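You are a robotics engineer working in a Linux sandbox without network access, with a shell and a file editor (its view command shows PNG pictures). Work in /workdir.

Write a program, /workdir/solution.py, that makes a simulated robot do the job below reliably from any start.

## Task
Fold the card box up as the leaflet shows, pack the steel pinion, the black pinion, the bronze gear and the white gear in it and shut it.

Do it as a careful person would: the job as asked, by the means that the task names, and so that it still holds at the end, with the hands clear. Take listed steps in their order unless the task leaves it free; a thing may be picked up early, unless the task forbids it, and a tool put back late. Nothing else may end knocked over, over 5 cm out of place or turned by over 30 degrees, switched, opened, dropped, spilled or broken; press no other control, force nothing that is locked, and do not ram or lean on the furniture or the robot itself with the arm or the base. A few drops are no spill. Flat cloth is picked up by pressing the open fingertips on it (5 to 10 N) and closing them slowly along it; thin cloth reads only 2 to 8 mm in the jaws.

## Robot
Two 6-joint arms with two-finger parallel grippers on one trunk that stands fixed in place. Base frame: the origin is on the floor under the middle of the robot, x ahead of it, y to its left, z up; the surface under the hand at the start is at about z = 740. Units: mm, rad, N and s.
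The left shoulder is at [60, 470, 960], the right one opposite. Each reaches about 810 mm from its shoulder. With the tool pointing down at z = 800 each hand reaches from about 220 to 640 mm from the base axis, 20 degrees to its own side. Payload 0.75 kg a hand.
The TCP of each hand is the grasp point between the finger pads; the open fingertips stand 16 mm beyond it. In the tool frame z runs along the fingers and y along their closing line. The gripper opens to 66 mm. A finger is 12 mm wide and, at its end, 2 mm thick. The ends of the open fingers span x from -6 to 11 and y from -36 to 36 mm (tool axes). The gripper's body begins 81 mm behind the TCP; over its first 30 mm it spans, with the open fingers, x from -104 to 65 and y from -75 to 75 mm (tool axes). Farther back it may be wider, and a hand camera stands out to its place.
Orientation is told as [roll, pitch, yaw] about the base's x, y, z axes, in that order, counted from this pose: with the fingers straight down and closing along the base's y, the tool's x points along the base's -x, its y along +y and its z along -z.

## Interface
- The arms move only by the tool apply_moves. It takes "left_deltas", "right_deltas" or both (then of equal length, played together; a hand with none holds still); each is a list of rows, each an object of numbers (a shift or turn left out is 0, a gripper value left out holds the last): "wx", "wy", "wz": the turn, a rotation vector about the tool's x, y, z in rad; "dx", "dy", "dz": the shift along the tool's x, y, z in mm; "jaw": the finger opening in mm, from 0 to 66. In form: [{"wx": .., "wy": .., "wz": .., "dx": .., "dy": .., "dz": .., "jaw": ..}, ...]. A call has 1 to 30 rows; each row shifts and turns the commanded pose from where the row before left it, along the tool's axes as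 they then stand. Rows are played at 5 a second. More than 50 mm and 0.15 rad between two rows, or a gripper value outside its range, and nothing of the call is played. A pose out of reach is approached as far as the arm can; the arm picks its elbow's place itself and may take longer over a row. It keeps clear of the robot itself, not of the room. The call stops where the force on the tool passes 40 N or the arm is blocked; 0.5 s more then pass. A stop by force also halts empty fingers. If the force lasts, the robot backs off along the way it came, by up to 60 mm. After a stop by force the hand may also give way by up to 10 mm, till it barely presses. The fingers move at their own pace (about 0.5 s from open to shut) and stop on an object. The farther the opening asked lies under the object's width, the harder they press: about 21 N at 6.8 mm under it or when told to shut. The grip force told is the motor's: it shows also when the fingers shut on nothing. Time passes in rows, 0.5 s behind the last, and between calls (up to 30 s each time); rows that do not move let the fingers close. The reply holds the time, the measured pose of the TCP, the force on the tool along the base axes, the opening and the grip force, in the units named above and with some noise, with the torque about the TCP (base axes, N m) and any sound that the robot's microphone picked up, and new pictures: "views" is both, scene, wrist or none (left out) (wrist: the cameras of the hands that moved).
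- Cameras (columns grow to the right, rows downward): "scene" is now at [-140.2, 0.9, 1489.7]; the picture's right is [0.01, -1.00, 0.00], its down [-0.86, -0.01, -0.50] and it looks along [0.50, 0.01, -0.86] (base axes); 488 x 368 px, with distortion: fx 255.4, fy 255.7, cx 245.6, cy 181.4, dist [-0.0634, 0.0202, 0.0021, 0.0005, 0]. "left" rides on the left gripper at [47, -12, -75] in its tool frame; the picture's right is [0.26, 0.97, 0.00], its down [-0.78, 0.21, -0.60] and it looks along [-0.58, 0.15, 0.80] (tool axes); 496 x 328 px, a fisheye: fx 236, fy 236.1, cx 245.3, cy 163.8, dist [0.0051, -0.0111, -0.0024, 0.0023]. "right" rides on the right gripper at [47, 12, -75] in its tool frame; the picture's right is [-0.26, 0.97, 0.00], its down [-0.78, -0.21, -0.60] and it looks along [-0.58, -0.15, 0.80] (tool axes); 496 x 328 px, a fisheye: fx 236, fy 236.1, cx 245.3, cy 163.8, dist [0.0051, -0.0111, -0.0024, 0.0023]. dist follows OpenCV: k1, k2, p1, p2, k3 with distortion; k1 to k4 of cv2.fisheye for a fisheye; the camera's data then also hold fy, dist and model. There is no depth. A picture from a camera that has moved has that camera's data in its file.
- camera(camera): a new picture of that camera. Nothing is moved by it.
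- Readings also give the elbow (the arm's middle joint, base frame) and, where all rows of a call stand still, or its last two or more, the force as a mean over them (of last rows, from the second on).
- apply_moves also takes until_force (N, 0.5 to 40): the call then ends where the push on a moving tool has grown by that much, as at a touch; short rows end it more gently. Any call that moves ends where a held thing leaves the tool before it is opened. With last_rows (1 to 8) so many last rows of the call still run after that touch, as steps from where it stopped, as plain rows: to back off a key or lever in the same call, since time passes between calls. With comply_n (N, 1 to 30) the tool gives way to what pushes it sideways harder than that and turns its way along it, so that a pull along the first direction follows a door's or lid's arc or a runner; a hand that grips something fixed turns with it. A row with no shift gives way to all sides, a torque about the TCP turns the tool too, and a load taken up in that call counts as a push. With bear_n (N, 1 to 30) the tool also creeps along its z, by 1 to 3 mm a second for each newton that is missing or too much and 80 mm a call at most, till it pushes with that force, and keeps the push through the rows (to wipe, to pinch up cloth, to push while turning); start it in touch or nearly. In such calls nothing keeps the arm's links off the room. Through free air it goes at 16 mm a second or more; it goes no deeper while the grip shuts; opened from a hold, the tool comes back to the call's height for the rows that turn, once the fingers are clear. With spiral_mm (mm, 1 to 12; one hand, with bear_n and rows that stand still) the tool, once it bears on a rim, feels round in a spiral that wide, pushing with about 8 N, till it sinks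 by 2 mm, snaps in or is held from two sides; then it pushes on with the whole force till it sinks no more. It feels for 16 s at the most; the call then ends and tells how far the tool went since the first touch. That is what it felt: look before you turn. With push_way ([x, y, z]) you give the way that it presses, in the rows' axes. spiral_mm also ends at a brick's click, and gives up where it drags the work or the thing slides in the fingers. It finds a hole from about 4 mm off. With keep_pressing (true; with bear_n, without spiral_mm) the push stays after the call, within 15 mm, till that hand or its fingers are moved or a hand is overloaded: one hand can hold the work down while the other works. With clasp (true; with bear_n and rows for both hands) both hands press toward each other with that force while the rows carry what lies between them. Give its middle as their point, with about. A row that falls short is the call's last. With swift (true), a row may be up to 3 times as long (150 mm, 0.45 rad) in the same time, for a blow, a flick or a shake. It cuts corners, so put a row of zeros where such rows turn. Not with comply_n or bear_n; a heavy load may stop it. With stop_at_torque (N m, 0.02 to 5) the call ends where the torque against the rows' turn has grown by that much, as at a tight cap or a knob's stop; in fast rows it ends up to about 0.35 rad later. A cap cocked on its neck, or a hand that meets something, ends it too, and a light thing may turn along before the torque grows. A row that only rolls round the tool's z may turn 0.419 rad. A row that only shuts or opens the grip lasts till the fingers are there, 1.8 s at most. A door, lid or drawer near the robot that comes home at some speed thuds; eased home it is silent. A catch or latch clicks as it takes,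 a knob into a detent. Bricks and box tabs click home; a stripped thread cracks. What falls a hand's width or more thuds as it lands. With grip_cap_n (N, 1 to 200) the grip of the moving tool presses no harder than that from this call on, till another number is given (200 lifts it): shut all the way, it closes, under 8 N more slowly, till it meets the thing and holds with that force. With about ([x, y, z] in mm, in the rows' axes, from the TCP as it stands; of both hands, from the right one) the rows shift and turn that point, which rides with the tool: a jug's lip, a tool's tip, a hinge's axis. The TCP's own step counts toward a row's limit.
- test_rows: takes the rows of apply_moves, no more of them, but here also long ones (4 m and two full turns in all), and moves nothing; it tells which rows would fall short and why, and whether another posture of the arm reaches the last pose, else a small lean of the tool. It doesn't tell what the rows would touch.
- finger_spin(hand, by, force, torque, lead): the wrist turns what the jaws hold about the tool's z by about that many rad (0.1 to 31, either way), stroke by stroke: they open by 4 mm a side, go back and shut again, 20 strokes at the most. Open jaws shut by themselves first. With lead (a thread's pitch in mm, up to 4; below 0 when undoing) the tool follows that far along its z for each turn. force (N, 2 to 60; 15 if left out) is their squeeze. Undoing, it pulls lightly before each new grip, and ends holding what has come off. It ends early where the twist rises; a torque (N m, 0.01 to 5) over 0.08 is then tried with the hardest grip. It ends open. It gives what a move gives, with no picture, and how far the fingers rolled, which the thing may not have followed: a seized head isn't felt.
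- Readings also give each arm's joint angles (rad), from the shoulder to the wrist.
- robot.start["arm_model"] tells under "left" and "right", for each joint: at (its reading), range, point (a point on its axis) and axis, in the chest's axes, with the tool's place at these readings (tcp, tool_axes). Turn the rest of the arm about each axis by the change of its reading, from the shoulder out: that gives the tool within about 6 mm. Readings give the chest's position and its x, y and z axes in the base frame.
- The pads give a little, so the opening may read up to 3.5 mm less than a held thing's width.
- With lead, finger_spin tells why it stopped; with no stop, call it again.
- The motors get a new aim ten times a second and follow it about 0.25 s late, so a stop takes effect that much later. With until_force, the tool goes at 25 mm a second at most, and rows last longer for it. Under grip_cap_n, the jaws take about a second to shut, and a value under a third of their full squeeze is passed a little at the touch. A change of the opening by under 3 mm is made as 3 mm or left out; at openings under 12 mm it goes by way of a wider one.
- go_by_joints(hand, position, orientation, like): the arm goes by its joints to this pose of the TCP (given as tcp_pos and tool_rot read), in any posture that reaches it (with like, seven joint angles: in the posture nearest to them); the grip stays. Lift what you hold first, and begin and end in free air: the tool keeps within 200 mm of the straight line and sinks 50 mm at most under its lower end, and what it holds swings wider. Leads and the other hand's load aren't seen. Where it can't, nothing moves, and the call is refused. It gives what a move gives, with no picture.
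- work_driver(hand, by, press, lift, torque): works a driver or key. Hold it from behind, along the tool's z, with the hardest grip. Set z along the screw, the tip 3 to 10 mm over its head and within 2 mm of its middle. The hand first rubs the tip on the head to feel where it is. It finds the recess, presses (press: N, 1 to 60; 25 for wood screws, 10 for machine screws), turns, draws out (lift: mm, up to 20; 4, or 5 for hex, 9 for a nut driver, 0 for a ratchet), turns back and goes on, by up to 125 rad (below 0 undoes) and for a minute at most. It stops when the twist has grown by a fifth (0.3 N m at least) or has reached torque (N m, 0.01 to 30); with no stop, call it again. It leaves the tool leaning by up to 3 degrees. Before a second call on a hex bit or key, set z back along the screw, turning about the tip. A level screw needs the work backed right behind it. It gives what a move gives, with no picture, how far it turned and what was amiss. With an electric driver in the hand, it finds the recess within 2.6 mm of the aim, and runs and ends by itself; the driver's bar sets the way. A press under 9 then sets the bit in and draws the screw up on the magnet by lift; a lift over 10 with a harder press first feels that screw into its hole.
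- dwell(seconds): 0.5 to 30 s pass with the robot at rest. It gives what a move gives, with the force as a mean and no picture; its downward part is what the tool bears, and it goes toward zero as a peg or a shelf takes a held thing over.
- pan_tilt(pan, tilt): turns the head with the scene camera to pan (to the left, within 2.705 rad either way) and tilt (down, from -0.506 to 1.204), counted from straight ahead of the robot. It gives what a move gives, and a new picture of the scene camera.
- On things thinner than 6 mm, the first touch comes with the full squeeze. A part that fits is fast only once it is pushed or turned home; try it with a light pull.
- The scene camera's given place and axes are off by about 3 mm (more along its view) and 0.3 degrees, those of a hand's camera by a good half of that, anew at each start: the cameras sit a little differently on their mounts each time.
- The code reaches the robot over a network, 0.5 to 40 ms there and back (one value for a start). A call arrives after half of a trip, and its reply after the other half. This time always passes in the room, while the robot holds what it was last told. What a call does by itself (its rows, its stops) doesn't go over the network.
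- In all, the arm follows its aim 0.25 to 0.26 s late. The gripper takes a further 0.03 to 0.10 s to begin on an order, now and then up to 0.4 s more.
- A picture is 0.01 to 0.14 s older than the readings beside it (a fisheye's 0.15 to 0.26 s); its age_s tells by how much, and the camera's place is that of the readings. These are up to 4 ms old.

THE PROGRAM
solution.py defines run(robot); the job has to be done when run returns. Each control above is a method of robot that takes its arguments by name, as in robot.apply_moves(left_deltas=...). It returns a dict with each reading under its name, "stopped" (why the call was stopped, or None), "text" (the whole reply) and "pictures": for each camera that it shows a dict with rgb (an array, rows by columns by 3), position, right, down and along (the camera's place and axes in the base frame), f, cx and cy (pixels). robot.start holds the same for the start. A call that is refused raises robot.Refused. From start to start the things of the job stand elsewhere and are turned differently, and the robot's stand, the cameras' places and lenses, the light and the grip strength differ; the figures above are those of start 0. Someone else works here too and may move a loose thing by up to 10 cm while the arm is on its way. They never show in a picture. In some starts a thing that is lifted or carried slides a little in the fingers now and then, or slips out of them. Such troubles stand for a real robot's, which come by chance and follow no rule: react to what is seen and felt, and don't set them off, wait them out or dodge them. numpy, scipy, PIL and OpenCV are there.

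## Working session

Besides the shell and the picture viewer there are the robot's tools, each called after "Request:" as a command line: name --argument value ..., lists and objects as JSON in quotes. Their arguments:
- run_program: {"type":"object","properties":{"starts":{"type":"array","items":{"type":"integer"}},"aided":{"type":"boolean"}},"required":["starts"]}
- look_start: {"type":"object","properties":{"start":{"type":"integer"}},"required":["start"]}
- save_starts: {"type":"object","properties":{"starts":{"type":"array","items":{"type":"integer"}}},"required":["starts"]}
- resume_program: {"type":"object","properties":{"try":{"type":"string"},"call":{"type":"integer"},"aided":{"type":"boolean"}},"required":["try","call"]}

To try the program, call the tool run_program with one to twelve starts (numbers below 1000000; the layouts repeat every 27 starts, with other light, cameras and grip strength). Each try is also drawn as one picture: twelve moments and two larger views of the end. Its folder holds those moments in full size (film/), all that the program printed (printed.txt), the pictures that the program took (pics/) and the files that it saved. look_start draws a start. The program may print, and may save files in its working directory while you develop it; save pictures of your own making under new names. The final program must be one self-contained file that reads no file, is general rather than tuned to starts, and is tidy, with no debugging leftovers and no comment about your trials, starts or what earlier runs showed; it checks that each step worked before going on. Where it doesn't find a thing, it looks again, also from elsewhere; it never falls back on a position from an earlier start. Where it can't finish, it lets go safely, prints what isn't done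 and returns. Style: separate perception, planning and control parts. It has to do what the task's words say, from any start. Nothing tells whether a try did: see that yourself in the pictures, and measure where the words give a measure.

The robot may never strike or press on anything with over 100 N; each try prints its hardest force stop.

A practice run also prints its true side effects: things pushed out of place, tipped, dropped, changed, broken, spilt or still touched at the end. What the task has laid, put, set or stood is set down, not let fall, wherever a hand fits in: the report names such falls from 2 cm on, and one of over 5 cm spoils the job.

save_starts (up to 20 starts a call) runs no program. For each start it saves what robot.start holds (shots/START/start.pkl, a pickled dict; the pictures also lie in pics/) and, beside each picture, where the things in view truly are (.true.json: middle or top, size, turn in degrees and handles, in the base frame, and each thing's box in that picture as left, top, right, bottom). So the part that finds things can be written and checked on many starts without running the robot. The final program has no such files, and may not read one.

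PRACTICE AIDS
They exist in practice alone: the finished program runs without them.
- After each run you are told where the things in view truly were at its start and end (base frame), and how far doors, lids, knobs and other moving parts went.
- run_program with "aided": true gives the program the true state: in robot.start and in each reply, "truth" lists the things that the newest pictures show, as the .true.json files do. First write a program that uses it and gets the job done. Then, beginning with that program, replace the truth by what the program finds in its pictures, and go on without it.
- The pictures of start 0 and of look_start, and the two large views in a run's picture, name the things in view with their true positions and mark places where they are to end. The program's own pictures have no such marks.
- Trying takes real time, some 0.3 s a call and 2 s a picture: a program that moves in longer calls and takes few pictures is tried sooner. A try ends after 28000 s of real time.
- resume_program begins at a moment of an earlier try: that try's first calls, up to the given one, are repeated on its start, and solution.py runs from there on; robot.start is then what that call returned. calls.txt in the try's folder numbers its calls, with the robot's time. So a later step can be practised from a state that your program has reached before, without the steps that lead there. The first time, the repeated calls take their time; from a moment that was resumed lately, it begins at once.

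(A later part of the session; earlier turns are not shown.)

Request:
run_program --starts '[1024,1025,1026,1027,1028,1029,1030,1031,1032,1033,1034,1035]'

```text
start 1024: the program ran to its end; ended at 1159 s after 610 calls; force stops 0; side effects: none; picture: runs/077_start1024/film.png
truly, at the start (base frame, mm): card box middle [289.0, 119.0, 741.0], turned 26.0 degrees; steel pinion middle [481.0, 212.0, 749.0], turned -45.0 degrees; card box inside top [288.0, 121.0, 743.0], turned 26.0 degrees; black pinion middle [546.0, 91.0, 749.0], turned -94.0 degrees; bronze gear middle [511.0, -30.0, 749.0], turned 35.0 degrees; white gear middle [518.0, -120.0, 749.0], turned -113.0 degrees; card box right back ear middle [339.0, 263.0, 741.0], turned to 0.0 degrees (shut 90.0, open 0.0); card box right side middle [386.0, 166.0, 741.0], turned to -0.0 degrees (shut 90.0, open 0.0); card box right lid wing middle [283.0, 355.0, 741.0], turned to 0.0 degrees (shut 90.0, open 0.0); card box left front ear middle [238.0, -25.0, 741.0], turned to -0.0 degrees (shut 90.0, open 0.0); card box back wall middle [241.0, 217.0, 741.0], turned to -0.0 degrees (shut 90.0, open 0.0); card box inner wall middle [362.0, -32.0, 741.0], turned to -0.0 degrees (shut 90.0, open 0.0); card box wall top middle [349.0, -5.0, 741.0], turned to -0.0 degrees (shut 90.0, open 0.0); card box front wall middle [336.0, 22.0, 741.0], turned to -0.0 degrees (shut 90.0, open 0.0); card box lid middle [196.0, 309.0, 741.0], turned to -0.0 degrees (shut 90.0, open 0.0); card box right front ear middle [433.0, 70.0, 741.0], turned to -0.0 degrees (shut 90.0, open 0.0)
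truly, at the end (base frame, mm): black pinion middle [322.0, 37.0, 752.0], turned -77.0 degrees
truly, parts that move: card box right back ear turns from 90 (shut) to 0 (open) degrees: 0 at the start, -68.6 to 145.3 on the way, 89.5 at the end; card box right side turns from 90 (shut) to 0 (open) degrees: -0 at the start, -0 to 158.1 on the way, 89.8 at the end; card box right lid wing turns from 90 (shut) to 0 (open) degrees: 0 at the start, 0 to 150.2 on the way, 88.9 at the end; card box left front ear turns from 90 (shut) to 0 (open) degrees: -0 at the start, -58.5 to 147.9 on the way, 89.6 at the end; card box back wall turns from 90 (shut) to 0 (open) degrees: -0 at the start, -1.8 to 90.7 on the way, 87.7 at the end; card box inner wall turns from 90 (shut) to 0 (open) degrees: -0 at the start, -0 to 98.8 on the way, 87.9 at the end; card box wall top turns from 90 (shut) to 0 (open) degrees: -0 at the start, -0.1 to 97.8 on the way, 91.3 at the end; card box front wall turns from 90 (shut) to 0 (open) degrees: -0 at the start, -0.2 to 90.5 on the way, 89.5 at the end
setting the gears aside: stopped in row 7 (left hand): the held thing left the tool; the commanded pose is now the measured one
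packing the gears: stopped in row 6 (left hand): the held thing left the tool; the commanded pose is now the measured one
The box is folded, packed and shut.

start 1025: the program ran to its end; ended at 1130 s after 588 calls; force stops 0; side effects: none; picture: runs/077_start1025/film.png
truly, at the start (base frame, mm): card box middle [275.0, -37.0, 741.0], turned -11.0 degrees; steel pinion middle [520.0, -26.0, 749.0], turned 145.0 degrees; card box inside top [276.0, -36.0, 743.0], turned -11.0 degrees; black pinion middle [537.0, 107.0, 749.0], turned -23.0 degrees; bronze gear middle [515.0, -134.0, 749.0], turned -31.0 degrees; white gear middle [425.0, -266.0, 749.0], turned 163.0 degrees; card box right front ear middle [362.0, -163.0, 741.0], turned to -0.0 degrees (shut 90.0, open 0.0); card box wall top middle [250.0, -173.0, 741.0], turned to -0.0 degrees (shut 90.0, open 0.0); card box front wall middle [255.0, -144.0, 741.0], turned to -0.0 degrees (shut 90.0, open 0.0); card box inner wall middle [244.0, -202.0, 741.0], turned to -0.0 degrees (shut 90.0, open 0.0); card box back wall middle [295.0, 69.0, 741.0], turned to -0.0 degrees (shut 90.0, open 0.0); card box right side middle [382.0, -57.0, 741.0], turned to -0.0 degrees (shut 90.0, open 0.0); card box lid middle [314.0, 170.0, 741.0], turned to 0.0 degrees (shut 90.0, open 0.0); card box right back ear middle [401.0, 49.0, 741.0], turned to 0.0 degrees (shut 90.0, open 0.0); card box right lid wing middle [410.0, 156.0, 741.0], turned to 0.0 degrees (shut 90.0, open 0.0); card box left lid wing middle [219.0, 192.0, 741.0], turned to 0.0 degrees (shut 90.0, open 0.0)
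truly, at the end (base frame, mm): black pinion middle [390.0, 38.0, 752.0], turned -23.0 degrees
truly, parts that move: card box right front ear turns from 90 (shut) to 0 (open) degrees: -0 at the start, -69.3 to 145.9 on the way, 89.6 at the end; card box wall top turns from 90 (shut) to 0 (open) degrees: -0 at the start, -0.3 to 97.8 on the way, 90.5 at the end; card box front wall turns from 90 (shut) to 0 (open) degrees: -0 at the start, -0.2 to 90.5 on the way, 89.5 at the end; card box inner wall turns from 90 (shut) to 0 (open) degrees: -0 at the start, -0 to 99 on the way, 88.7 at the end; card box back wall turns from 90 (shut) to 0 (open) degrees: -0 at the start, -1.4 to 90.6 on the way, 87.6 at the end; card box right side turns from 90 (shut) to 0 (open) degrees: -0 at the start, -0 to 158.3 on the way, 90.1 at the end; card box lid turns from 90 (shut) to 0 (open) degrees: 0 at the start, -2 to 93.1 on the way, 93.1 at the end; card box right back ear turns from 90 (shut) to 0 (open) degrees: 0 at the start, -69.2 to 146.6 on the way, 89.5 at the end
packing the gears: no gear is in the fingers
The box is folded, packed and shut.

start 1026: the program ran to its end; ended at 1093 s after 572 calls; force stops 0; side effects: none; picture: runs/077_start1026/film.png
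truly, at the start (base frame, mm): card box middle [381.0, 28.0, 741.0], turned 0.0 degrees; steel pinion middle [606.0, 103.0, 749.0], turned -39.0 degrees; card box inside top [381.0, 29.0, 743.0], turned 0.0 degrees; black pinion middle [591.0, 231.0, 749.0], turned 88.0 degrees; bronze gear middle [583.0, 299.0, 749.0], turned -73.0 degrees; white gear middle [583.0, -101.0, 749.0], turned 9.0 degrees; card box lid flap middle [383.0, 337.0, 741.0], turned to 0.0 degrees (shut 90.0, open 0.0); card box lid middle [383.0, 239.0, 741.0], turned to 0.0 degrees (shut 90.0, open 0.0); card box right lid wing middle [480.0, 242.0, 741.0], turned to 0.0 degrees (shut 90.0, open 0.0); card box left lid wing middle [285.0, 243.0, 741.0], turned to 0.0 degrees (shut 90.0, open 0.0); card box back wall middle [382.0, 136.0, 741.0], turned to -0.0 degrees (shut 90.0, open 0.0); card box left front ear middle [272.0, -79.0, 741.0], turned to -0.0 degrees (shut 90.0, open 0.0); card box right back ear middle [490.0, 134.0, 741.0], turned to 0.0 degrees (shut 90.0, open 0.0); card box front wall middle [380.0, -81.0, 741.0], turned to -0.0 degrees (shut 90.0, open 0.0); card box wall top middle [380.0, -110.0, 741.0], turned to -0.0 degrees (shut 90.0, open 0.0); card box left side middle [273.0, 29.0, 741.0], turned to -0.0 degrees (shut 90.0, open 0.0)
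truly, at the end (base frame, mm): steel pinion middle [325.0, -4.0, 752.0], turned -40.0 degrees
truly, parts that move: card box lid flap turns from 90 (shut) to 0 (open) degrees: 0 at the start, -38 to 122.6 on the way, 88.1 at the end; card box lid turns from 90 (shut) to 0 (open) degrees: 0 at the start, -6.9 to 91.5 on the way, 91.5 at the end; card box right lid wing turns from 90 (shut) to 0 (open) degrees: 0 at the start, 0 to 150.9 on the way, 89.2 at the end; card box left lid wing turns from 90 (shut) to 0 (open) degrees: 0 at the start, 0 to 151.6 on the way, 90.1 at the end; card box back wall turns from 90 (shut) to 0 (open) degrees: -0 at the start, -0.3 to 90.8 on the way, 87.5 at the end; card box left front ear turns from 90 (shut) to 0 (open) degrees: -0 at the start, -63.1 to 147 on the way, 89.6 at the end; card box right back ear turns from 90 (shut) to 0 (open) degrees: 0 at the start, -68.5 to 145.9 on the way, 89.5 at the end; card box front wall turns from 90 (shut) to 0 (open) degrees: -0 at the start, -0.1 to 90.5 on the way, 89.5 at the end
The box is folded, packed and shut.

start 1027: the program ran to its end; ended at 1129 s after 596 calls; force stops 0; side effects: none; picture: runs/077_start1027/film.png
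truly, at the start (base frame, mm): card box middle [321.0, 70.0, 741.0], turned 18.0 degrees; steel pinion middle [481.0, 185.0, 749.0], turned -8.0 degrees; card box inside top [321.0, 72.0, 743.0], turned 18.0 degrees; black pinion middle [557.0, 154.0, 749.0], turned 122.0 degrees; bronze gear middle [533.0, 44.0, 749.0], turned -7.0 degrees; white gear middle [500.0, -116.0, 749.0], turned 119.0 degrees; card box right back ear middle [392.0, 205.0, 741.0], turned to 0.0 degrees (shut 90.0, open 0.0); card box back wall middle [288.0, 173.0, 741.0], turned to -0.0 degrees (shut 90.0, open 0.0); card box right lid wing middle [349.0, 304.0, 741.0], turned to 0.0 degrees (shut 90.0, open 0.0); card box right side middle [424.0, 103.0, 741.0], turned to -0.0 degrees (shut 90.0, open 0.0); card box lid middle [257.0, 271.0, 741.0], turned to 0.0 degrees (shut 90.0, open 0.0); card box left front ear middle [251.0, -65.0, 741.0], turned to -0.0 degrees (shut 90.0, open 0.0); card box front wall middle [354.0, -33.0, 741.0], turned to -0.0 degrees (shut 90.0, open 0.0); card box wall top middle [363.0, -62.0, 741.0], turned to -0.0 degrees (shut 90.0, open 0.0); card box left side middle [218.0, 37.0, 741.0], turned to -0.0 degrees (shut 90.0, open 0.0); card box inner wall middle [372.0, -90.0, 741.0], turned to -0.0 degrees (shut 90.0, open 0.0)
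truly, at the end (base frame, mm): steel pinion middle [325.0, -23.0, 752.0], turned -10.0 degrees
truly, parts that move: card box right back ear turns from 90 (shut) to 0 (open) degrees: 0 at the start, -62.4 to 147.5 on the way, 89.5 at the end; card box back wall turns from 90 (shut) to 0 (open) degrees: -0 at the start, -1.1 to 90.7 on the way, 87.7 at the end; card box right lid wing turns from 90 (shut) to 0 (open) degrees: 0 at the start, 0 to 150.7 on the way, 89.8 at the end; card box right side turns from 90 (shut) to 0 (open) degrees: -0 at the start, -0 to 156.2 on the way, 89.8 at the end; card box lid turns from 90 (shut) to 0 (open) degrees: 0 at the start, -2 to 93.9 on the way, 93.9 at the end; card box left front ear turns from 90 (shut) to 0 (open) degrees: -0 at the start, -67.5 to 147.2 on the way, 89.6 at the end; card box front wall turns from 90 (shut) to 0 (open) degrees: -0 at the start, -0.2 to 90.5 on the way, 89.5 at the end; card box wall top turns from 90 (shut) to 0 (open) degrees: -0 at the start, -0.3 to 97.7 on the way, 90.1 at the end
The box is folded, packed and shut.

start 1028: the program ran to its end; ended at 1165 s after 604 calls; force stops 0; side effects: none; picture: runs/077_start1028/film.png
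truly, at the start (base frame, mm): card box middle [268.0, 33.0, 741.0], turned 21.0 degrees; steel pinion middle [494.0, 300.0, 749.0], turned -160.0 degrees; card box inside top [268.0, 35.0, 743.0], turned 21.0 degrees; black pinion middle [488.0, 176.0, 749.0], turned 0.0 degrees; bronze gear middle [506.0, 25.0, 749.0], turned 29.0 degrees; white gear middle [505.0, -100.0, 749.0], turned -116.0 degrees; card box wall top middle [318.0, -96.0, 741.0], turned to -0.0 degrees (shut 90.0, open 0.0); card box inner wall middle [328.0, -123.0, 741.0], turned to -0.0 degrees (shut 90.0, open 0.0); card box front wall middle [307.0, -68.0, 741.0], turned to -0.0 degrees (shut 90.0, open 0.0); card box right front ear middle [408.0, -28.0, 741.0], turned to -0.0 degrees (shut 90.0, open 0.0); card box left front ear middle [206.0, -106.0, 741.0], turned to -0.0 degrees (shut 90.0, open 0.0); card box right side middle [369.0, 72.0, 741.0], turned to -0.0 degrees (shut 90.0, open 0.0); card box left side middle [167.0, -6.0, 741.0], turned to -0.0 degrees (shut 90.0, open 0.0); card box right back ear middle [330.0, 173.0, 741.0], turned to 0.0 degrees (shut 90.0, open 0.0); card box right lid wing middle [282.0, 269.0, 741.0], turned to 0.0 degrees (shut 90.0, open 0.0); card box back wall middle [229.0, 134.0, 741.0], turned to -0.0 degrees (shut 90.0, open 0.0)
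truly, at the end (base frame, mm): steel pinion middle [328.0, -1.0, 752.0], turned -160.0 degrees; card box back wall middle [364.0, 104.0, 768.0], turned to 87.7 degrees (shut 90.0, open 0.0)
truly, parts that move: card box wall top turns from 90 (shut) to 0 (open) degrees: -0 at the start, -0.3 to 97.8 on the way, 91.2 at the end; card box inner wall turns from 90 (shut) to 0 (open) degrees: -0 at the start, -0 to 98.7 on the way, 88.1 at the end; card box front wall turns from 90 (shut) to 0 (open) degrees: -0 at the start, -0.1 to 90.5 on the way, 89.5 at the end; card box right front ear turns from 90 (shut) to 0 (open) degrees: -0 at the start, -57.1 to 146.5 on the way, 89.6 at the end; card box left front ear turns from 90 (shut) to 0 (open) degrees: -0 at the start, -63 to 147 on the way, 89.6 at the end; card box right side turns from 90 (shut) to 0 (open) degrees: -0 at the start, -0 to 154.4 on the way, 89.8 at the end; card box left side turns from 90 (shut) to 0 (open) degrees: -0 at the start, -0 to 156.3 on the way, 90.1 at the end; card box right back ear turns from 90 (shut) to 0 (open) degrees: 0 at the start, -57.1 to 146.9 on the way, 89.6 at the end
The box is folded, packed and shut.

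start 1029: the program ran to its end; ended at 1136 s after 586 calls; force stops 0; side effects: none; picture: runs/077_start1029/film.png
truly, at the start (base frame, mm): card box middle [270.0, 21.0, 741.0], turned -7.0 degrees; steel pinion middle [547.0, 135.0, 749.0], turned -158.0 degrees; card box inside top [271.0, 22.0, 743.0], turned -7.0 degrees; black pinion middle [518.0, 214.0, 749.0], turned -46.0 degrees; bronze gear middle [522.0, 19.0, 749.0], turned -79.0 degrees; white gear middle [442.0, -157.0, 749.0], turned 41.0 degrees; card box right front ear middle [365.0, -99.0, 741.0], turned to -0.0 degrees (shut 90.0, open 0.0); card box wall top middle [254.0, -116.0, 741.0], turned to -0.0 degrees (shut 90.0, open 0.0); card box front wall middle [257.0, -87.0, 741.0], turned to -0.0 degrees (shut 90.0, open 0.0); card box inner wall middle [250.0, -146.0, 741.0], turned to -0.0 degrees (shut 90.0, open 0.0); card box right side middle [378.0, 8.0, 741.0], turned to -0.0 degrees (shut 90.0, open 0.0); card box lid middle [296.0, 230.0, 741.0], turned to 0.0 degrees (shut 90.0, open 0.0); card box right lid wing middle [393.0, 222.0, 741.0], turned to 0.0 degrees (shut 90.0, open 0.0); card box lid flap middle [308.0, 328.0, 741.0], turned to 0.0 degrees (shut 90.0, open 0.0); card box back wall middle [284.0, 128.0, 741.0], turned to -0.0 degrees (shut 90.0, open 0.0); card box left front ear middle [150.0, -73.0, 741.0], turned to -0.0 degrees (shut 90.0, open 0.0)
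truly, at the end (base frame, mm): black pinion middle [320.0, -20.0, 752.0], turned -45.0 degrees
truly, parts that move: card box right front ear turns from 90 (shut) to 0 (open) degrees: -0 at the start, -53 to 146.7 on the way, 89.6 at the end; card box wall top turns from 90 (shut) to 0 (open) degrees: -0 at the start, -0.4 to 97.8 on the way, 90.4 at the end; card box front wall turns from 90 (shut) to 0 (open) degrees: -0 at the start, -0.1 to 90.5 on the way, 89.5 at the end; card box inner wall turns from 90 (shut) to 0 (open) degrees: -0 at the start, -0 to 99 on the way, 88.8 at the end; card box right side turns from 90 (shut) to 0 (open) degrees: -0 at the start, -0 to 153.1 on the way, 90 at the end; card box lid turns from 90 (shut) to 0 (open) degrees: 0 at the start, -2.2 to 92.1 on the way, 92.1 at the end; card box right lid wing turns from 90 (shut) to 0 (open) degrees: 0 at the start, 0 to 150.8 on the way, 89.5 at the end; card box lid flap turns from 90 (shut) to 0 (open) degrees: 0 at the start, -36.2 to 118 on the way, 87.6 at the end
The box is folded, packed and shut.

start 1030: the program ran to its end; ended at 1099 s after 570 calls; force stops 0; side effects: none; picture: runs/077_start1030/film.png
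truly, at the start (base frame, mm): card box middle [314.0, -128.0, 741.0], turned -4.0 degrees; steel pinion middle [552.0, 177.0, 749.0], turned -133.0 degrees; card box inside top [315.0, -126.0, 743.0], turned -4.0 degrees; black pinion middle [550.0, 8.0, 749.0], turned 88.0 degrees; bronze gear middle [575.0, -92.0, 749.0], turned 60.0 degrees; white gear middle [495.0, -227.0, 749.0], turned -151.0 degrees; card box right front ear middle [415.0, -242.0, 741.0], turned to -0.0 degrees (shut 90.0, open 0.0); card box inner wall middle [303.0, -295.0, 741.0], turned to -0.0 degrees (shut 90.0, open 0.0); card box wall top middle [305.0, -266.0, 741.0], turned to -0.0 degrees (shut 90.0, open 0.0); card box front wall middle [307.0, -236.0, 741.0], turned to -0.0 degrees (shut 90.0, open 0.0); card box left lid wing middle [232.0, 93.0, 741.0], turned to 0.0 degrees (shut 90.0, open 0.0); card box lid middle [329.0, 83.0, 741.0], turned to 0.0 degrees (shut 90.0, open 0.0); card box right side middle [422.0, -135.0, 741.0], turned to -0.0 degrees (shut 90.0, open 0.0); card box back wall middle [322.0, -20.0, 741.0], turned to -0.0 degrees (shut 90.0, open 0.0); card box left back ear middle [214.0, -13.0, 741.0], turned to 0.0 degrees (shut 90.0, open 0.0); card box lid flap middle [335.0, 181.0, 741.0], turned to 0.0 degrees (shut 90.0, open 0.0)
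truly, at the end (base frame, mm): black pinion middle [328.0, 47.0, 752.0], turned 85.0 degrees
truly, parts that move: card box right front ear turns from 90 (shut) to 0 (open) degrees: -0 at the start, -50.5 to 146.2 on the way, 89.6 at the end; card box inner wall turns from 90 (shut) to 0 (open) degrees: -0 at the start, -0 to 98.9 on the way, 88.5 at the end; card box wall top turns from 90 (shut) to 0 (open) degrees: -0 at the start, -0.2 to 97.7 on the way, 90.8 at the end; card box front wall turns from 90 (shut) to 0 (open) degrees: -0 at the start, -0.2 to 90.5 on the way, 89.5 at the end; card box left lid wing turns from 90 (shut) to 0 (open) degrees: 0 at the start, 0 to 150.9 on the way, 90.1 at the end; card box lid turns from 90 (shut) to 0 (open) degrees: 0 at the start, -1.9 to 92 on the way, 92 at the end; card box right side turns from 90 (shut) to 0 (open) degrees: -0 at the start, -0 to 152.6 on the way, 89.9 at the end; card box back wall turns from 90 (shut) to 0 (open) degrees: -0 at the start, -1.5 to 90.5 on the way, 87.6 at the end
The box is folded, packed and shut.

start 1031: the program ran to its end; ended at 1163 s after 620 calls; force stops 0; side effects: none; picture: runs/077_start1031/film.png
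truly, at the start (base frame, mm): card box middle [311.0, -100.0, 741.0], turned -23.0 degrees; steel pinion middle [532.0, 129.0, 749.0], turned 155.0 degrees; card box inside top [312.0, -99.0, 743.0], turned -23.0 degrees; black pinion middle [576.0, -1.0, 749.0], turned -48.0 degrees; bronze gear middle [578.0, -95.0, 749.0], turned 164.0 degrees; white gear middle [574.0, -184.0, 749.0], turned -124.0 degrees; card box left lid wing middle [306.0, 135.0, 741.0], turned to 0.0 degrees (shut 90.0, open 0.0); card box lid middle [394.0, 94.0, 741.0], turned to 0.0 degrees (shut 90.0, open 0.0); card box lid flap middle [433.0, 184.0, 741.0], turned to 0.0 degrees (shut 90.0, open 0.0); card box left back ear middle [254.0, 41.0, 741.0], turned to 0.0 degrees (shut 90.0, open 0.0); card box back wall middle [354.0, -1.0, 741.0], turned to -0.0 degrees (shut 90.0, open 0.0); card box right front ear middle [368.0, -242.0, 741.0], turned to -0.0 degrees (shut 90.0, open 0.0); card box right side middle [411.0, -143.0, 741.0], turned to -0.0 degrees (shut 90.0, open 0.0); card box right lid wing middle [485.0, 59.0, 741.0], turned to 0.0 degrees (shut 90.0, open 0.0); card box front wall middle [269.0, -200.0, 741.0], turned to -0.0 degrees (shut 90.0, open 0.0); card box wall top middle [257.0, -227.0, 741.0], turned to -0.0 degrees (shut 90.0, open 0.0)
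truly, at the end (base frame, mm): steel pinion middle [394.0, 38.0, 752.0], turned 165.0 degrees
truly, parts that move: card box left lid wing turns from 90 (shut) to 0 (open) degrees: 0 at the start, 0 to 150.9 on the way, 89.1 at the end; card box lid turns from 90 (shut) to 0 (open) degrees: 0 at the start, -1.6 to 90.3 on the way, 90.1 at the end; card box lid flap turns from 90 (shut) to 0 (open) degrees: 0 at the start, -37.9 to 112.7 on the way, 89.2 at the end; card box left back ear turns from 90 (shut) to 0 (open) degrees: 0 at the start, -68.3 to 147.1 on the way, 89.5 at the end; card box back wall turns from 90 (shut) to 0 (open) degrees: -0 at the start, -0.7 to 90.5 on the way, 87.4 at the end; card box right front ear turns from 90 (shut) to 0 (open) degrees: -0 at the start, -72.1 to 147.9 on the way, 89.6 at the end; card box right side turns from 90 (shut) to 0 (open) degrees: -0 at the start, -0 to 159.1 on the way, 89.8 at the end; card box right lid wing turns from 90 (shut) to 0 (open) degrees: 0 at the start, 0 to 150.2 on the way, 88.7 at the end
setting the gears aside: no gear is in the fingers
The box is folded, packed and shut.

start 1032: the program ran to its end; ended at 1180 s after 624 calls; force stops 0; side effects: none; picture: runs/077_start1032/film.png
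truly, at the start (base frame, mm): card box middle [307.0, -44.0, 741.0], turned 30.0 degrees; steel pinion middle [496.0, 213.0, 749.0], turned -101.0 degrees; card box inside top [306.0, -42.0, 743.0], turned 30.0 degrees; black pinion middle [531.0, 133.0, 749.0], turned 158.0 degrees; bronze gear middle [532.0, 0.0, 749.0], turned -80.0 degrees; white gear middle [533.0, -75.0, 749.0], turned 6.0 degrees; card box front wall middle [361.0, -138.0, 741.0], turned to -0.0 degrees (shut 90.0, open 0.0); card box wall top middle [376.0, -164.0, 741.0], turned to -0.0 degrees (shut 90.0, open 0.0); card box inner wall middle [390.0, -189.0, 741.0], turned to -0.0 degrees (shut 90.0, open 0.0); card box right front ear middle [454.0, -83.0, 741.0], turned to -0.0 degrees (shut 90.0, open 0.0); card box right side middle [401.0, 10.0, 741.0], turned to -0.0 degrees (shut 90.0, open 0.0); card box left front ear middle [267.0, -191.0, 741.0], turned to -0.0 degrees (shut 90.0, open 0.0); card box left side middle [213.0, -97.0, 741.0], turned to -0.0 degrees (shut 90.0, open 0.0); card box right lid wing middle [285.0, 191.0, 741.0], turned to 0.0 degrees (shut 90.0, open 0.0); card box right back ear middle [348.0, 103.0, 741.0], turned to 0.0 degrees (shut 90.0, open 0.0); card box back wall middle [254.0, 50.0, 741.0], turned to -0.0 degrees (shut 90.0, open 0.0)
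truly, at the end (base frame, mm): steel pinion middle [331.0, -19.0, 752.0], turned -103.0 degrees
truly, parts that move: card box front wall turns from 90 (shut) to 0 (open) degrees: -0 at the start, -0.1 to 90.5 on the way, 89.5 at the end; card box wall top turns from 90 (shut) to 0 (open) degrees: -0 at the start, -0.2 to 97.6 on the way, 90.8 at the end; card box inner wall turns from 90 (shut) to 0 (open) degrees: -0 at the start, -0 to 98.7 on the way, 88.4 at the end; card box right front ear turns from 90 (shut) to 0 (open) degrees: -0 at the start, -52 to 147.7 on the way, 89.6 at the end; card box right side turns from 90 (shut) to 0 (open) degrees: -0 at the start, -0 to 152.6 on the way, 89.7 at the end; card box left front ear turns from 90 (shut) to 0 (open) degrees: -0 at the start, -57.8 to 147.6 on the way, 89.6 at the end; card box left side turns from 90 (shut) to 0 (open) degrees: -0 at the start, -0 to 154.6 on the way, 89.8 at the end; card box right lid wing turns from 90 (shut) to 0 (open) degrees: 0 at the start, 0 to 151.2 on the way, 89.1 at the end
The box is folded, packed and shut.

start 1033: the program ran to its end; ended at 1385 s after 718 calls; force stops 1, the hardest at 40 N; side effects: none; picture: runs/077_start1033/film.png
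truly, at the start (base frame, mm): card box middle [332.0, -46.0, 741.0], turned 11.0 degrees; steel pinion middle [472.0, 158.0, 749.0], turned 116.0 degrees; card box inside top [332.0, -44.0, 743.0], turned 11.0 degrees; black pinion middle [499.0, 48.0, 749.0], turned -167.0 degrees; bronze gear middle [491.0, -34.0, 749.0], turned -73.0 degrees; white gear middle [495.0, -233.0, 749.0], turned -177.0 degrees; card box front wall middle [354.0, -152.0, 741.0], turned to 0.0 degrees (shut 90.0, open 0.0); card box wall top middle [360.0, -181.0, 741.0], turned to 0.0 degrees (shut 90.0, open 0.0); card box inner wall middle [366.0, -210.0, 741.0], turned to 0.0 degrees (shut 90.0, open 0.0); card box left front ear middle [248.0, -172.0, 741.0], turned to -0.0 degrees (shut 90.0, open 0.0); card box back wall middle [311.0, 61.0, 741.0], turned to -0.0 degrees (shut 90.0, open 0.0); card box lid middle [291.0, 161.0, 741.0], turned to 0.0 degrees (shut 90.0, open 0.0); card box right back ear middle [417.0, 81.0, 742.0], turned to 0.0 degrees (shut 90.0, open 0.0); card box right lid wing middle [385.0, 184.0, 741.0], turned to 0.0 degrees (shut 90.0, open 0.0); card box left side middle [226.0, -67.0, 742.0], turned to -0.0 degrees (shut 90.0, open 0.0); card box right front ear middle [460.0, -130.0, 741.0], turned to 0.0 degrees (shut 90.0, open 0.0)
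truly, at the end (base frame, mm): card box middle [364.0, 51.0, 741.0], turned 1.0 degrees; steel pinion middle [333.0, 74.0, 752.0], turned 116.0 degrees; card box inside top [364.0, 53.0, 743.0], turned 1.0 degrees; black pinion middle [395.0, 81.0, 752.0], turned -178.0 degrees; bronze gear middle [398.0, 26.0, 752.0], turned -72.0 degrees; white gear middle [319.0, 8.0, 752.0], turned 178.0 degrees; card box lid flap middle [361.0, 329.0, 825.0], turned to 65.5 degrees (shut 90.0, open 0.0); card box left lid wing middle [284.0, 251.0, 795.0], turned to 89.6 degrees (shut 90.0, open 0.0); card box lid middle [361.0, 257.0, 775.0], turned to 16.0 degrees (shut 90.0, open 0.0); card box right lid wing middle [439.0, 253.0, 795.0], turned to 89.7 degrees (shut 90.0, open 0.0); card box back wall middle [363.0, 159.0, 744.0], turned to 5.5 degrees (shut 90.0, open 0.0); card box left back ear middle [311.0, 131.0, 768.0], turned to 86.2 degrees (shut 90.0, open 0.0); card box right back ear middle [415.0, 132.0, 768.0], turned to 85.5 degrees (shut 90.0, open 0.0)
truly, parts that move: card box front wall turns from 90 (shut) to 0 (open) degrees: 0 at the start, -0.2 to 90.5 on the way, 13.5 at the end; card box wall top turns from 90 (shut) to 0 (open) degrees: 0 at the start, -0.2 to 97.9 on the way, 42.9 at the end; card box inner wall turns from 90 (shut) to 0 (open) degrees: 0 at the start, 0 to 110.6 on the way, 58.9 at the end; card box left front ear turns from 90 (shut) to 0 (open) degrees: -0 at the start, -60.6 to 146.2 on the way, 86.3 at the end; card box back wall turns from 90 (shut) to 0 (open) degrees: -0 at the start, -0.4 to 90.5 on the way, 5.5 at the end; card box lid turns from 90 (shut) to 0 (open) degrees: 0 at the start, -1.6 to 42.7 on the way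, 16 at the end; card box right back ear turns from 90 (shut) to 0 (open) degrees: 0 at the start, -55 to 146.8 on the way, 85.5 at the end; card box right lid wing turns from 90 (shut) to 0 (open) degrees: 0 at the start, 0 to 152.8 on the way, 89.7 at the end
folding the far wing: no card is in the fingers
packing the gears: the gear is no longer there
packing the gears: the gear is no longer there
shutting the lid: stopped in row 2 (left hand): the force on the tool passed its limit at 40 N (the readings are from after the stop); the commanded pose is now the measured one
shutting the lid: the front wall is not in the fingers
shutting the lid: the front wall is not in the fingers
shutting the lid: the front wall is not in the fingers
Not done: shutting the lid and all that follows it (it did not work in several tries).

start 1034: the program ran to its end; ended at 1122 s after 595 calls; force stops 0; side effects: none; picture: runs/077_start1034/film.png
truly, at the start (base frame, mm): card box middle [297.0, -62.0, 741.0], turned 2.0 degrees; steel pinion middle [549.0, 44.0, 749.0], turned -165.0 degrees; card box inside top [297.0, -60.0, 743.0], turned 2.0 degrees; black pinion middle [475.0, 0.0, 749.0], turned 10.0 degrees; bronze gear middle [437.0, -301.0, 749.0], turned 117.0 degrees; white gear middle [511.0, -140.0, 749.0], turned 42.0 degrees; card box back wall middle [292.0, 47.0, 741.0], turned to -0.0 degrees (shut 90.0, open 0.0); card box lid middle [288.0, 149.0, 741.0], turned to 0.0 degrees (shut 90.0, open 0.0); card box right back ear middle [400.0, 50.0, 741.0], turned to 0.0 degrees (shut 90.0, open 0.0); card box right lid wing middle [385.0, 157.0, 741.0], turned to 0.0 degrees (shut 90.0, open 0.0); card box right front ear middle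 [409.0, -165.0, 741.0], turned to -0.0 degrees (shut 90.0, open 0.0); card box inner wall middle [304.0, -229.0, 741.0], turned to -0.0 degrees (shut 90.0, open 0.0); card box wall top middle [303.0, -200.0, 741.0], turned to -0.0 degrees (shut 90.0, open 0.0); card box left lid wing middle [191.0, 149.0, 741.0], turned to 0.0 degrees (shut 90.0, open 0.0); card box lid flap middle [284.0, 248.0, 741.0], turned to 0.0 degrees (shut 90.0, open 0.0); card box left back ear middle [185.0, 41.0, 741.0], turned to 0.0 degrees (shut 90.0, open 0.0)
truly, at the end (base frame, mm): black pinion middle [327.0, 34.0, 752.0], turned 16.0 degrees
truly, parts that move: card box back wall turns from 90 (shut) to 0 (open) degrees: -0 at the start, -0.8 to 90.5 on the way, 87.5 at the end; card box lid turns from 90 (shut) to 0 (open) degrees: 0 at the start, -2.8 to 91.2 on the way, 91.1 at the end; card box right back ear turns from 90 (shut) to 0 (open) degrees: 0 at the start, -52.6 to 145.9 on the way, 89.5 at the end; card box right lid wing turns from 90 (shut) to 0 (open) degrees: 0 at the start, 0 to 152.4 on the way, 89 at the end; card box right front ear turns from 90 (shut) to 0 (open) degrees: -0 at the start, -52.6 to 145.4 on the way, 89.6 at the end; card box inner wall turns from 90 (shut) to 0 (open) degrees: -0 at the start, -0 to 99 on the way, 88.7 at the end; card box wall top turns from 90 (shut) to 0 (open) degrees: -0 at the start, -0.2 to 97.7 on the way, 90.6 at the end; card box left lid wing turns from 90 (shut) to 0 (open) degrees: 0 at the start, -0.1 to 151.4 on the way, 89.3 at the end
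packing the gears: stopped in row 4 (left hand): the held thing left the tool; the commanded pose is now the measured one
The box is folded, packed and shut.

start 1035: the program ran to its end; ended at 1132 s after 586 calls; force stops 0; side effects: none; picture: runs/077_start1035/film.png
truly, at the start (base frame, mm): card box middle [289.0, -8.0, 741.0], turned -29.0 degrees; steel pinion middle [546.0, 78.0, 749.0], turned 76.0 degrees; card box inside top [289.0, -7.0, 743.0], turned -29.0 degrees; black pinion middle [517.0, 230.0, 749.0], turned 18.0 degrees; bronze gear middle [504.0, -19.0, 749.0], turned 160.0 degrees; white gear middle [500.0, -100.0, 749.0], turned 42.0 degrees; card box lid flap middle [439.0, 262.0, 741.0], turned to 0.0 degrees (shut 90.0, open 0.0); card box lid middle [391.0, 176.0, 741.0], turned to -0.0 degrees (shut 90.0, open 0.0); card box left lid wing middle [307.0, 227.0, 741.0], turned to 0.0 degrees (shut 90.0, open 0.0); card box right lid wing middle [478.0, 132.0, 741.0], turned to 0.0 degrees (shut 90.0, open 0.0); card box right front ear middle [331.0, -155.0, 741.0], turned to 0.0 degrees (shut 90.0, open 0.0); card box back wall middle [341.0, 86.0, 741.0], turned to 0.0 degrees (shut 90.0, open 0.0); card box right side middle [383.0, -61.0, 741.0], turned to 0.0 degrees (shut 90.0, open 0.0); card box front wall middle [236.0, -103.0, 742.0], turned to 0.0 degrees (shut 90.0, open 0.0); card box wall top middle [222.0, -129.0, 742.0], turned to 0.0 degrees (shut 90.0, open 0.0); card box left back ear middle [246.0, 138.0, 741.0], turned to 0.0 degrees (shut 90.0, open 0.0)
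truly, at the end (base frame, mm): steel pinion middle [327.0, 36.0, 752.0], turned 77.0 degrees
truly, parts that move: card box lid flap turns from 90 (shut) to 0 (open) degrees: 0 at the start, -37 to 122.3 on the way, 86.7 at the end; card box lid turns from 90 (shut) to 0 (open) degrees: -0 at the start, -2.2 to 93.5 on the way, 93.5 at the end; card box left lid wing turns from 90 (shut) to 0 (open) degrees: 0 at the start, 0 to 150.5 on the way, 89.8 at the end; card box right lid wing turns from 90 (shut) to 0 (open) degrees: 0 at the start, 0 to 150.9 on the way, 89.3 at the end; card box right front ear turns from 90 (shut) to 0 (open) degrees: 0 at the start, -62.7 to 146.9 on the way, 89.6 at the end; card box back wall turns from 90 (shut) to 0 (open) degrees: 0 at the start, -1.5 to 90.8 on the way, 87.7 at the end; card box right side turns from 90 (shut) to 0 (open) degrees: 0 at the start, 0 to 155.7 on the way, 90 at the end; card box front wall turns from 90 (shut) to 0 (open) degrees: 0 at the start, -0.1 to 90.5 on the way, 89.5 at the end
The box is folded, packed and shut.
```

View /workdir/runs/077_start1033/film.png

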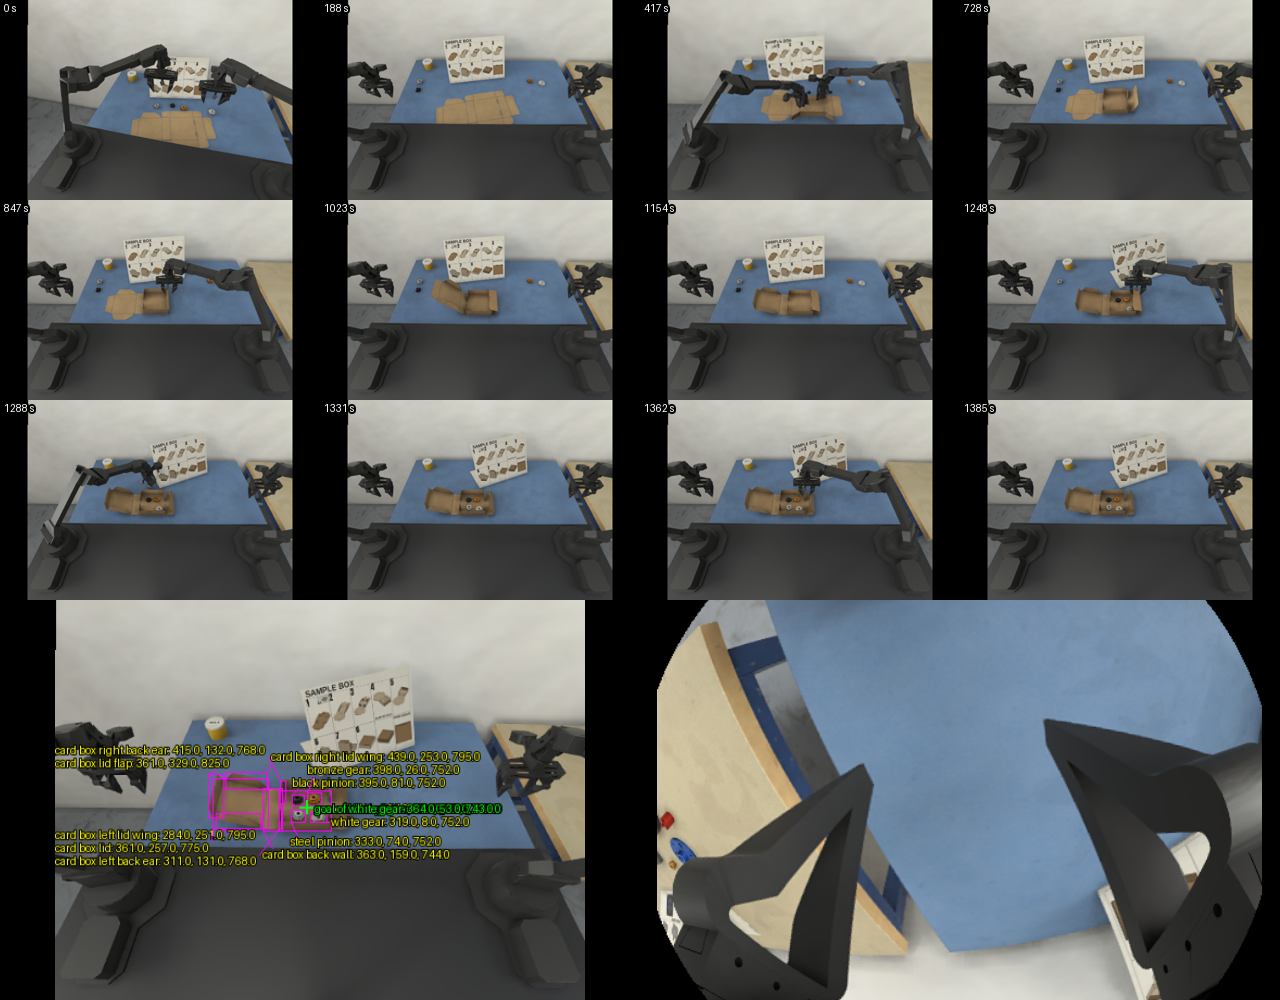

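```bash
cd /workdir && cat > tmp/strip.py <<'E'
import cv2,glob,os,numpy as np,sys
P='/workdir/runs/'+sys.argv[1]+'/pics'; lo,hi=int(sys.argv[2]),int(sys.argv[3]); cols=5
fs=[f for f in sorted(glob.glob(P+'/*_scene.png')) if lo<=int(os.path.basename(f)[:3])<=hi]
ims=[]
for f in fs:
    im=cv2.imread(f)[125:245,140:330]
    im=cv2.resize(im,None,fx=1.6,fy=1.6,interpolation=cv2.INTER_CUBIC)
    cv2.putText(im,os.path.basename(f)[:3],(3,14),0,0.5,(0,0,255),1)
    ims.append(im)
while len(ims)%cols: ims.append(ims[0]*0)
cv2.imwrite('/workdir/tmp/m1.png',np.vstack([np.hstack(ims[r*cols:r*cols+cols]) for r in range(len(ims)//cols)]))
E
python3 tmp/strip.py 077_start1033 370 800; ls runs/077_start1033/pics/*.png | xargs -n1 basename | sed 's/.png//;s/_scene/s/' | tail -56 | tr '\n' ' '
```

```text
341s 343s 383s 385_left 388s 428s 430s 448s 450_right 453s 461s 463_right 466s 474s 476_right 479s 500s 502s 525s 527s 547s 549s 559s 561s 582s 584s 603s 605s 625s 627_right 634s 645s 647_left 654s 664s 666_right 673s 684s 686s 693s 695_right 698s 700_left 709s 717s 719_right 722s 724s 732s 734_right 737s 742s 744s 750s 752s 757s 
```

View /workdir/tmp/m1.png

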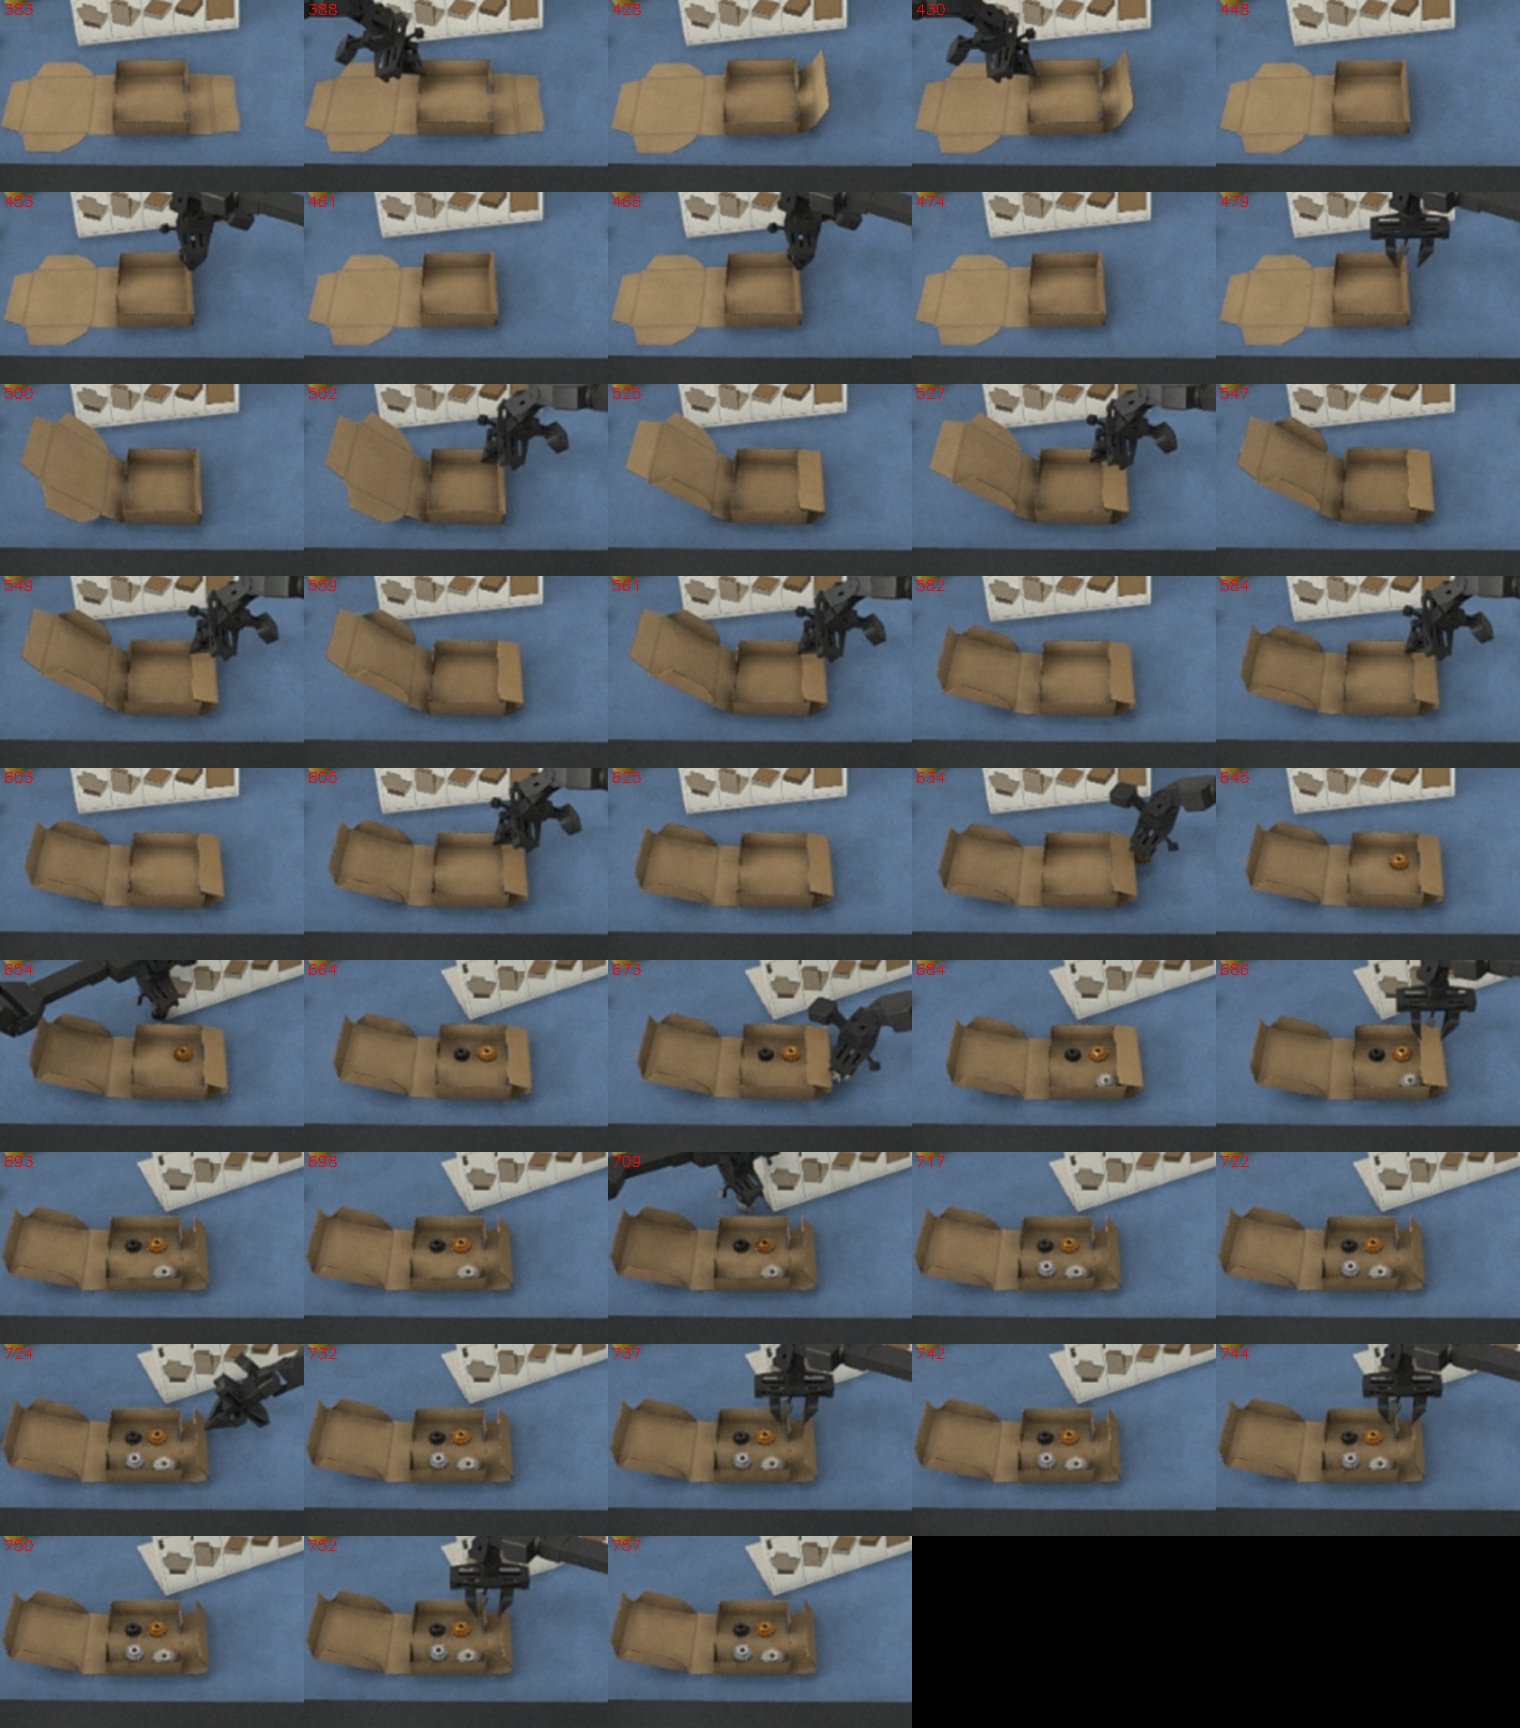

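```bash
cd /workdir; ls; wc -l src/*.py solution.py; cmp solution.py bak/solution_077.py && echo same; ls runs | tail -20
```

```text
bak
build.py
dev
lg.sh
mont.py
pics
runs
shots
solution.py
src
start0
tmp
tools_up.py
   224 src/a_geometry.py
   350 src/b_perception.py
   237 src/c_control.py
   296 src/d_plan.py
   683 src/e_job.py
  1790 solution.py
  3580 total
same
075_start1020
075_start1021
075_start1022
075_start1023
076_start1007
076_start1016
076_start1019
076_start30
077_start1024
077_start1025
077_start1026
077_start1027
077_start1028
077_start1029
077_start1030
077_start1031
077_start1032
077_start1033
077_start1034
077_start1035
```

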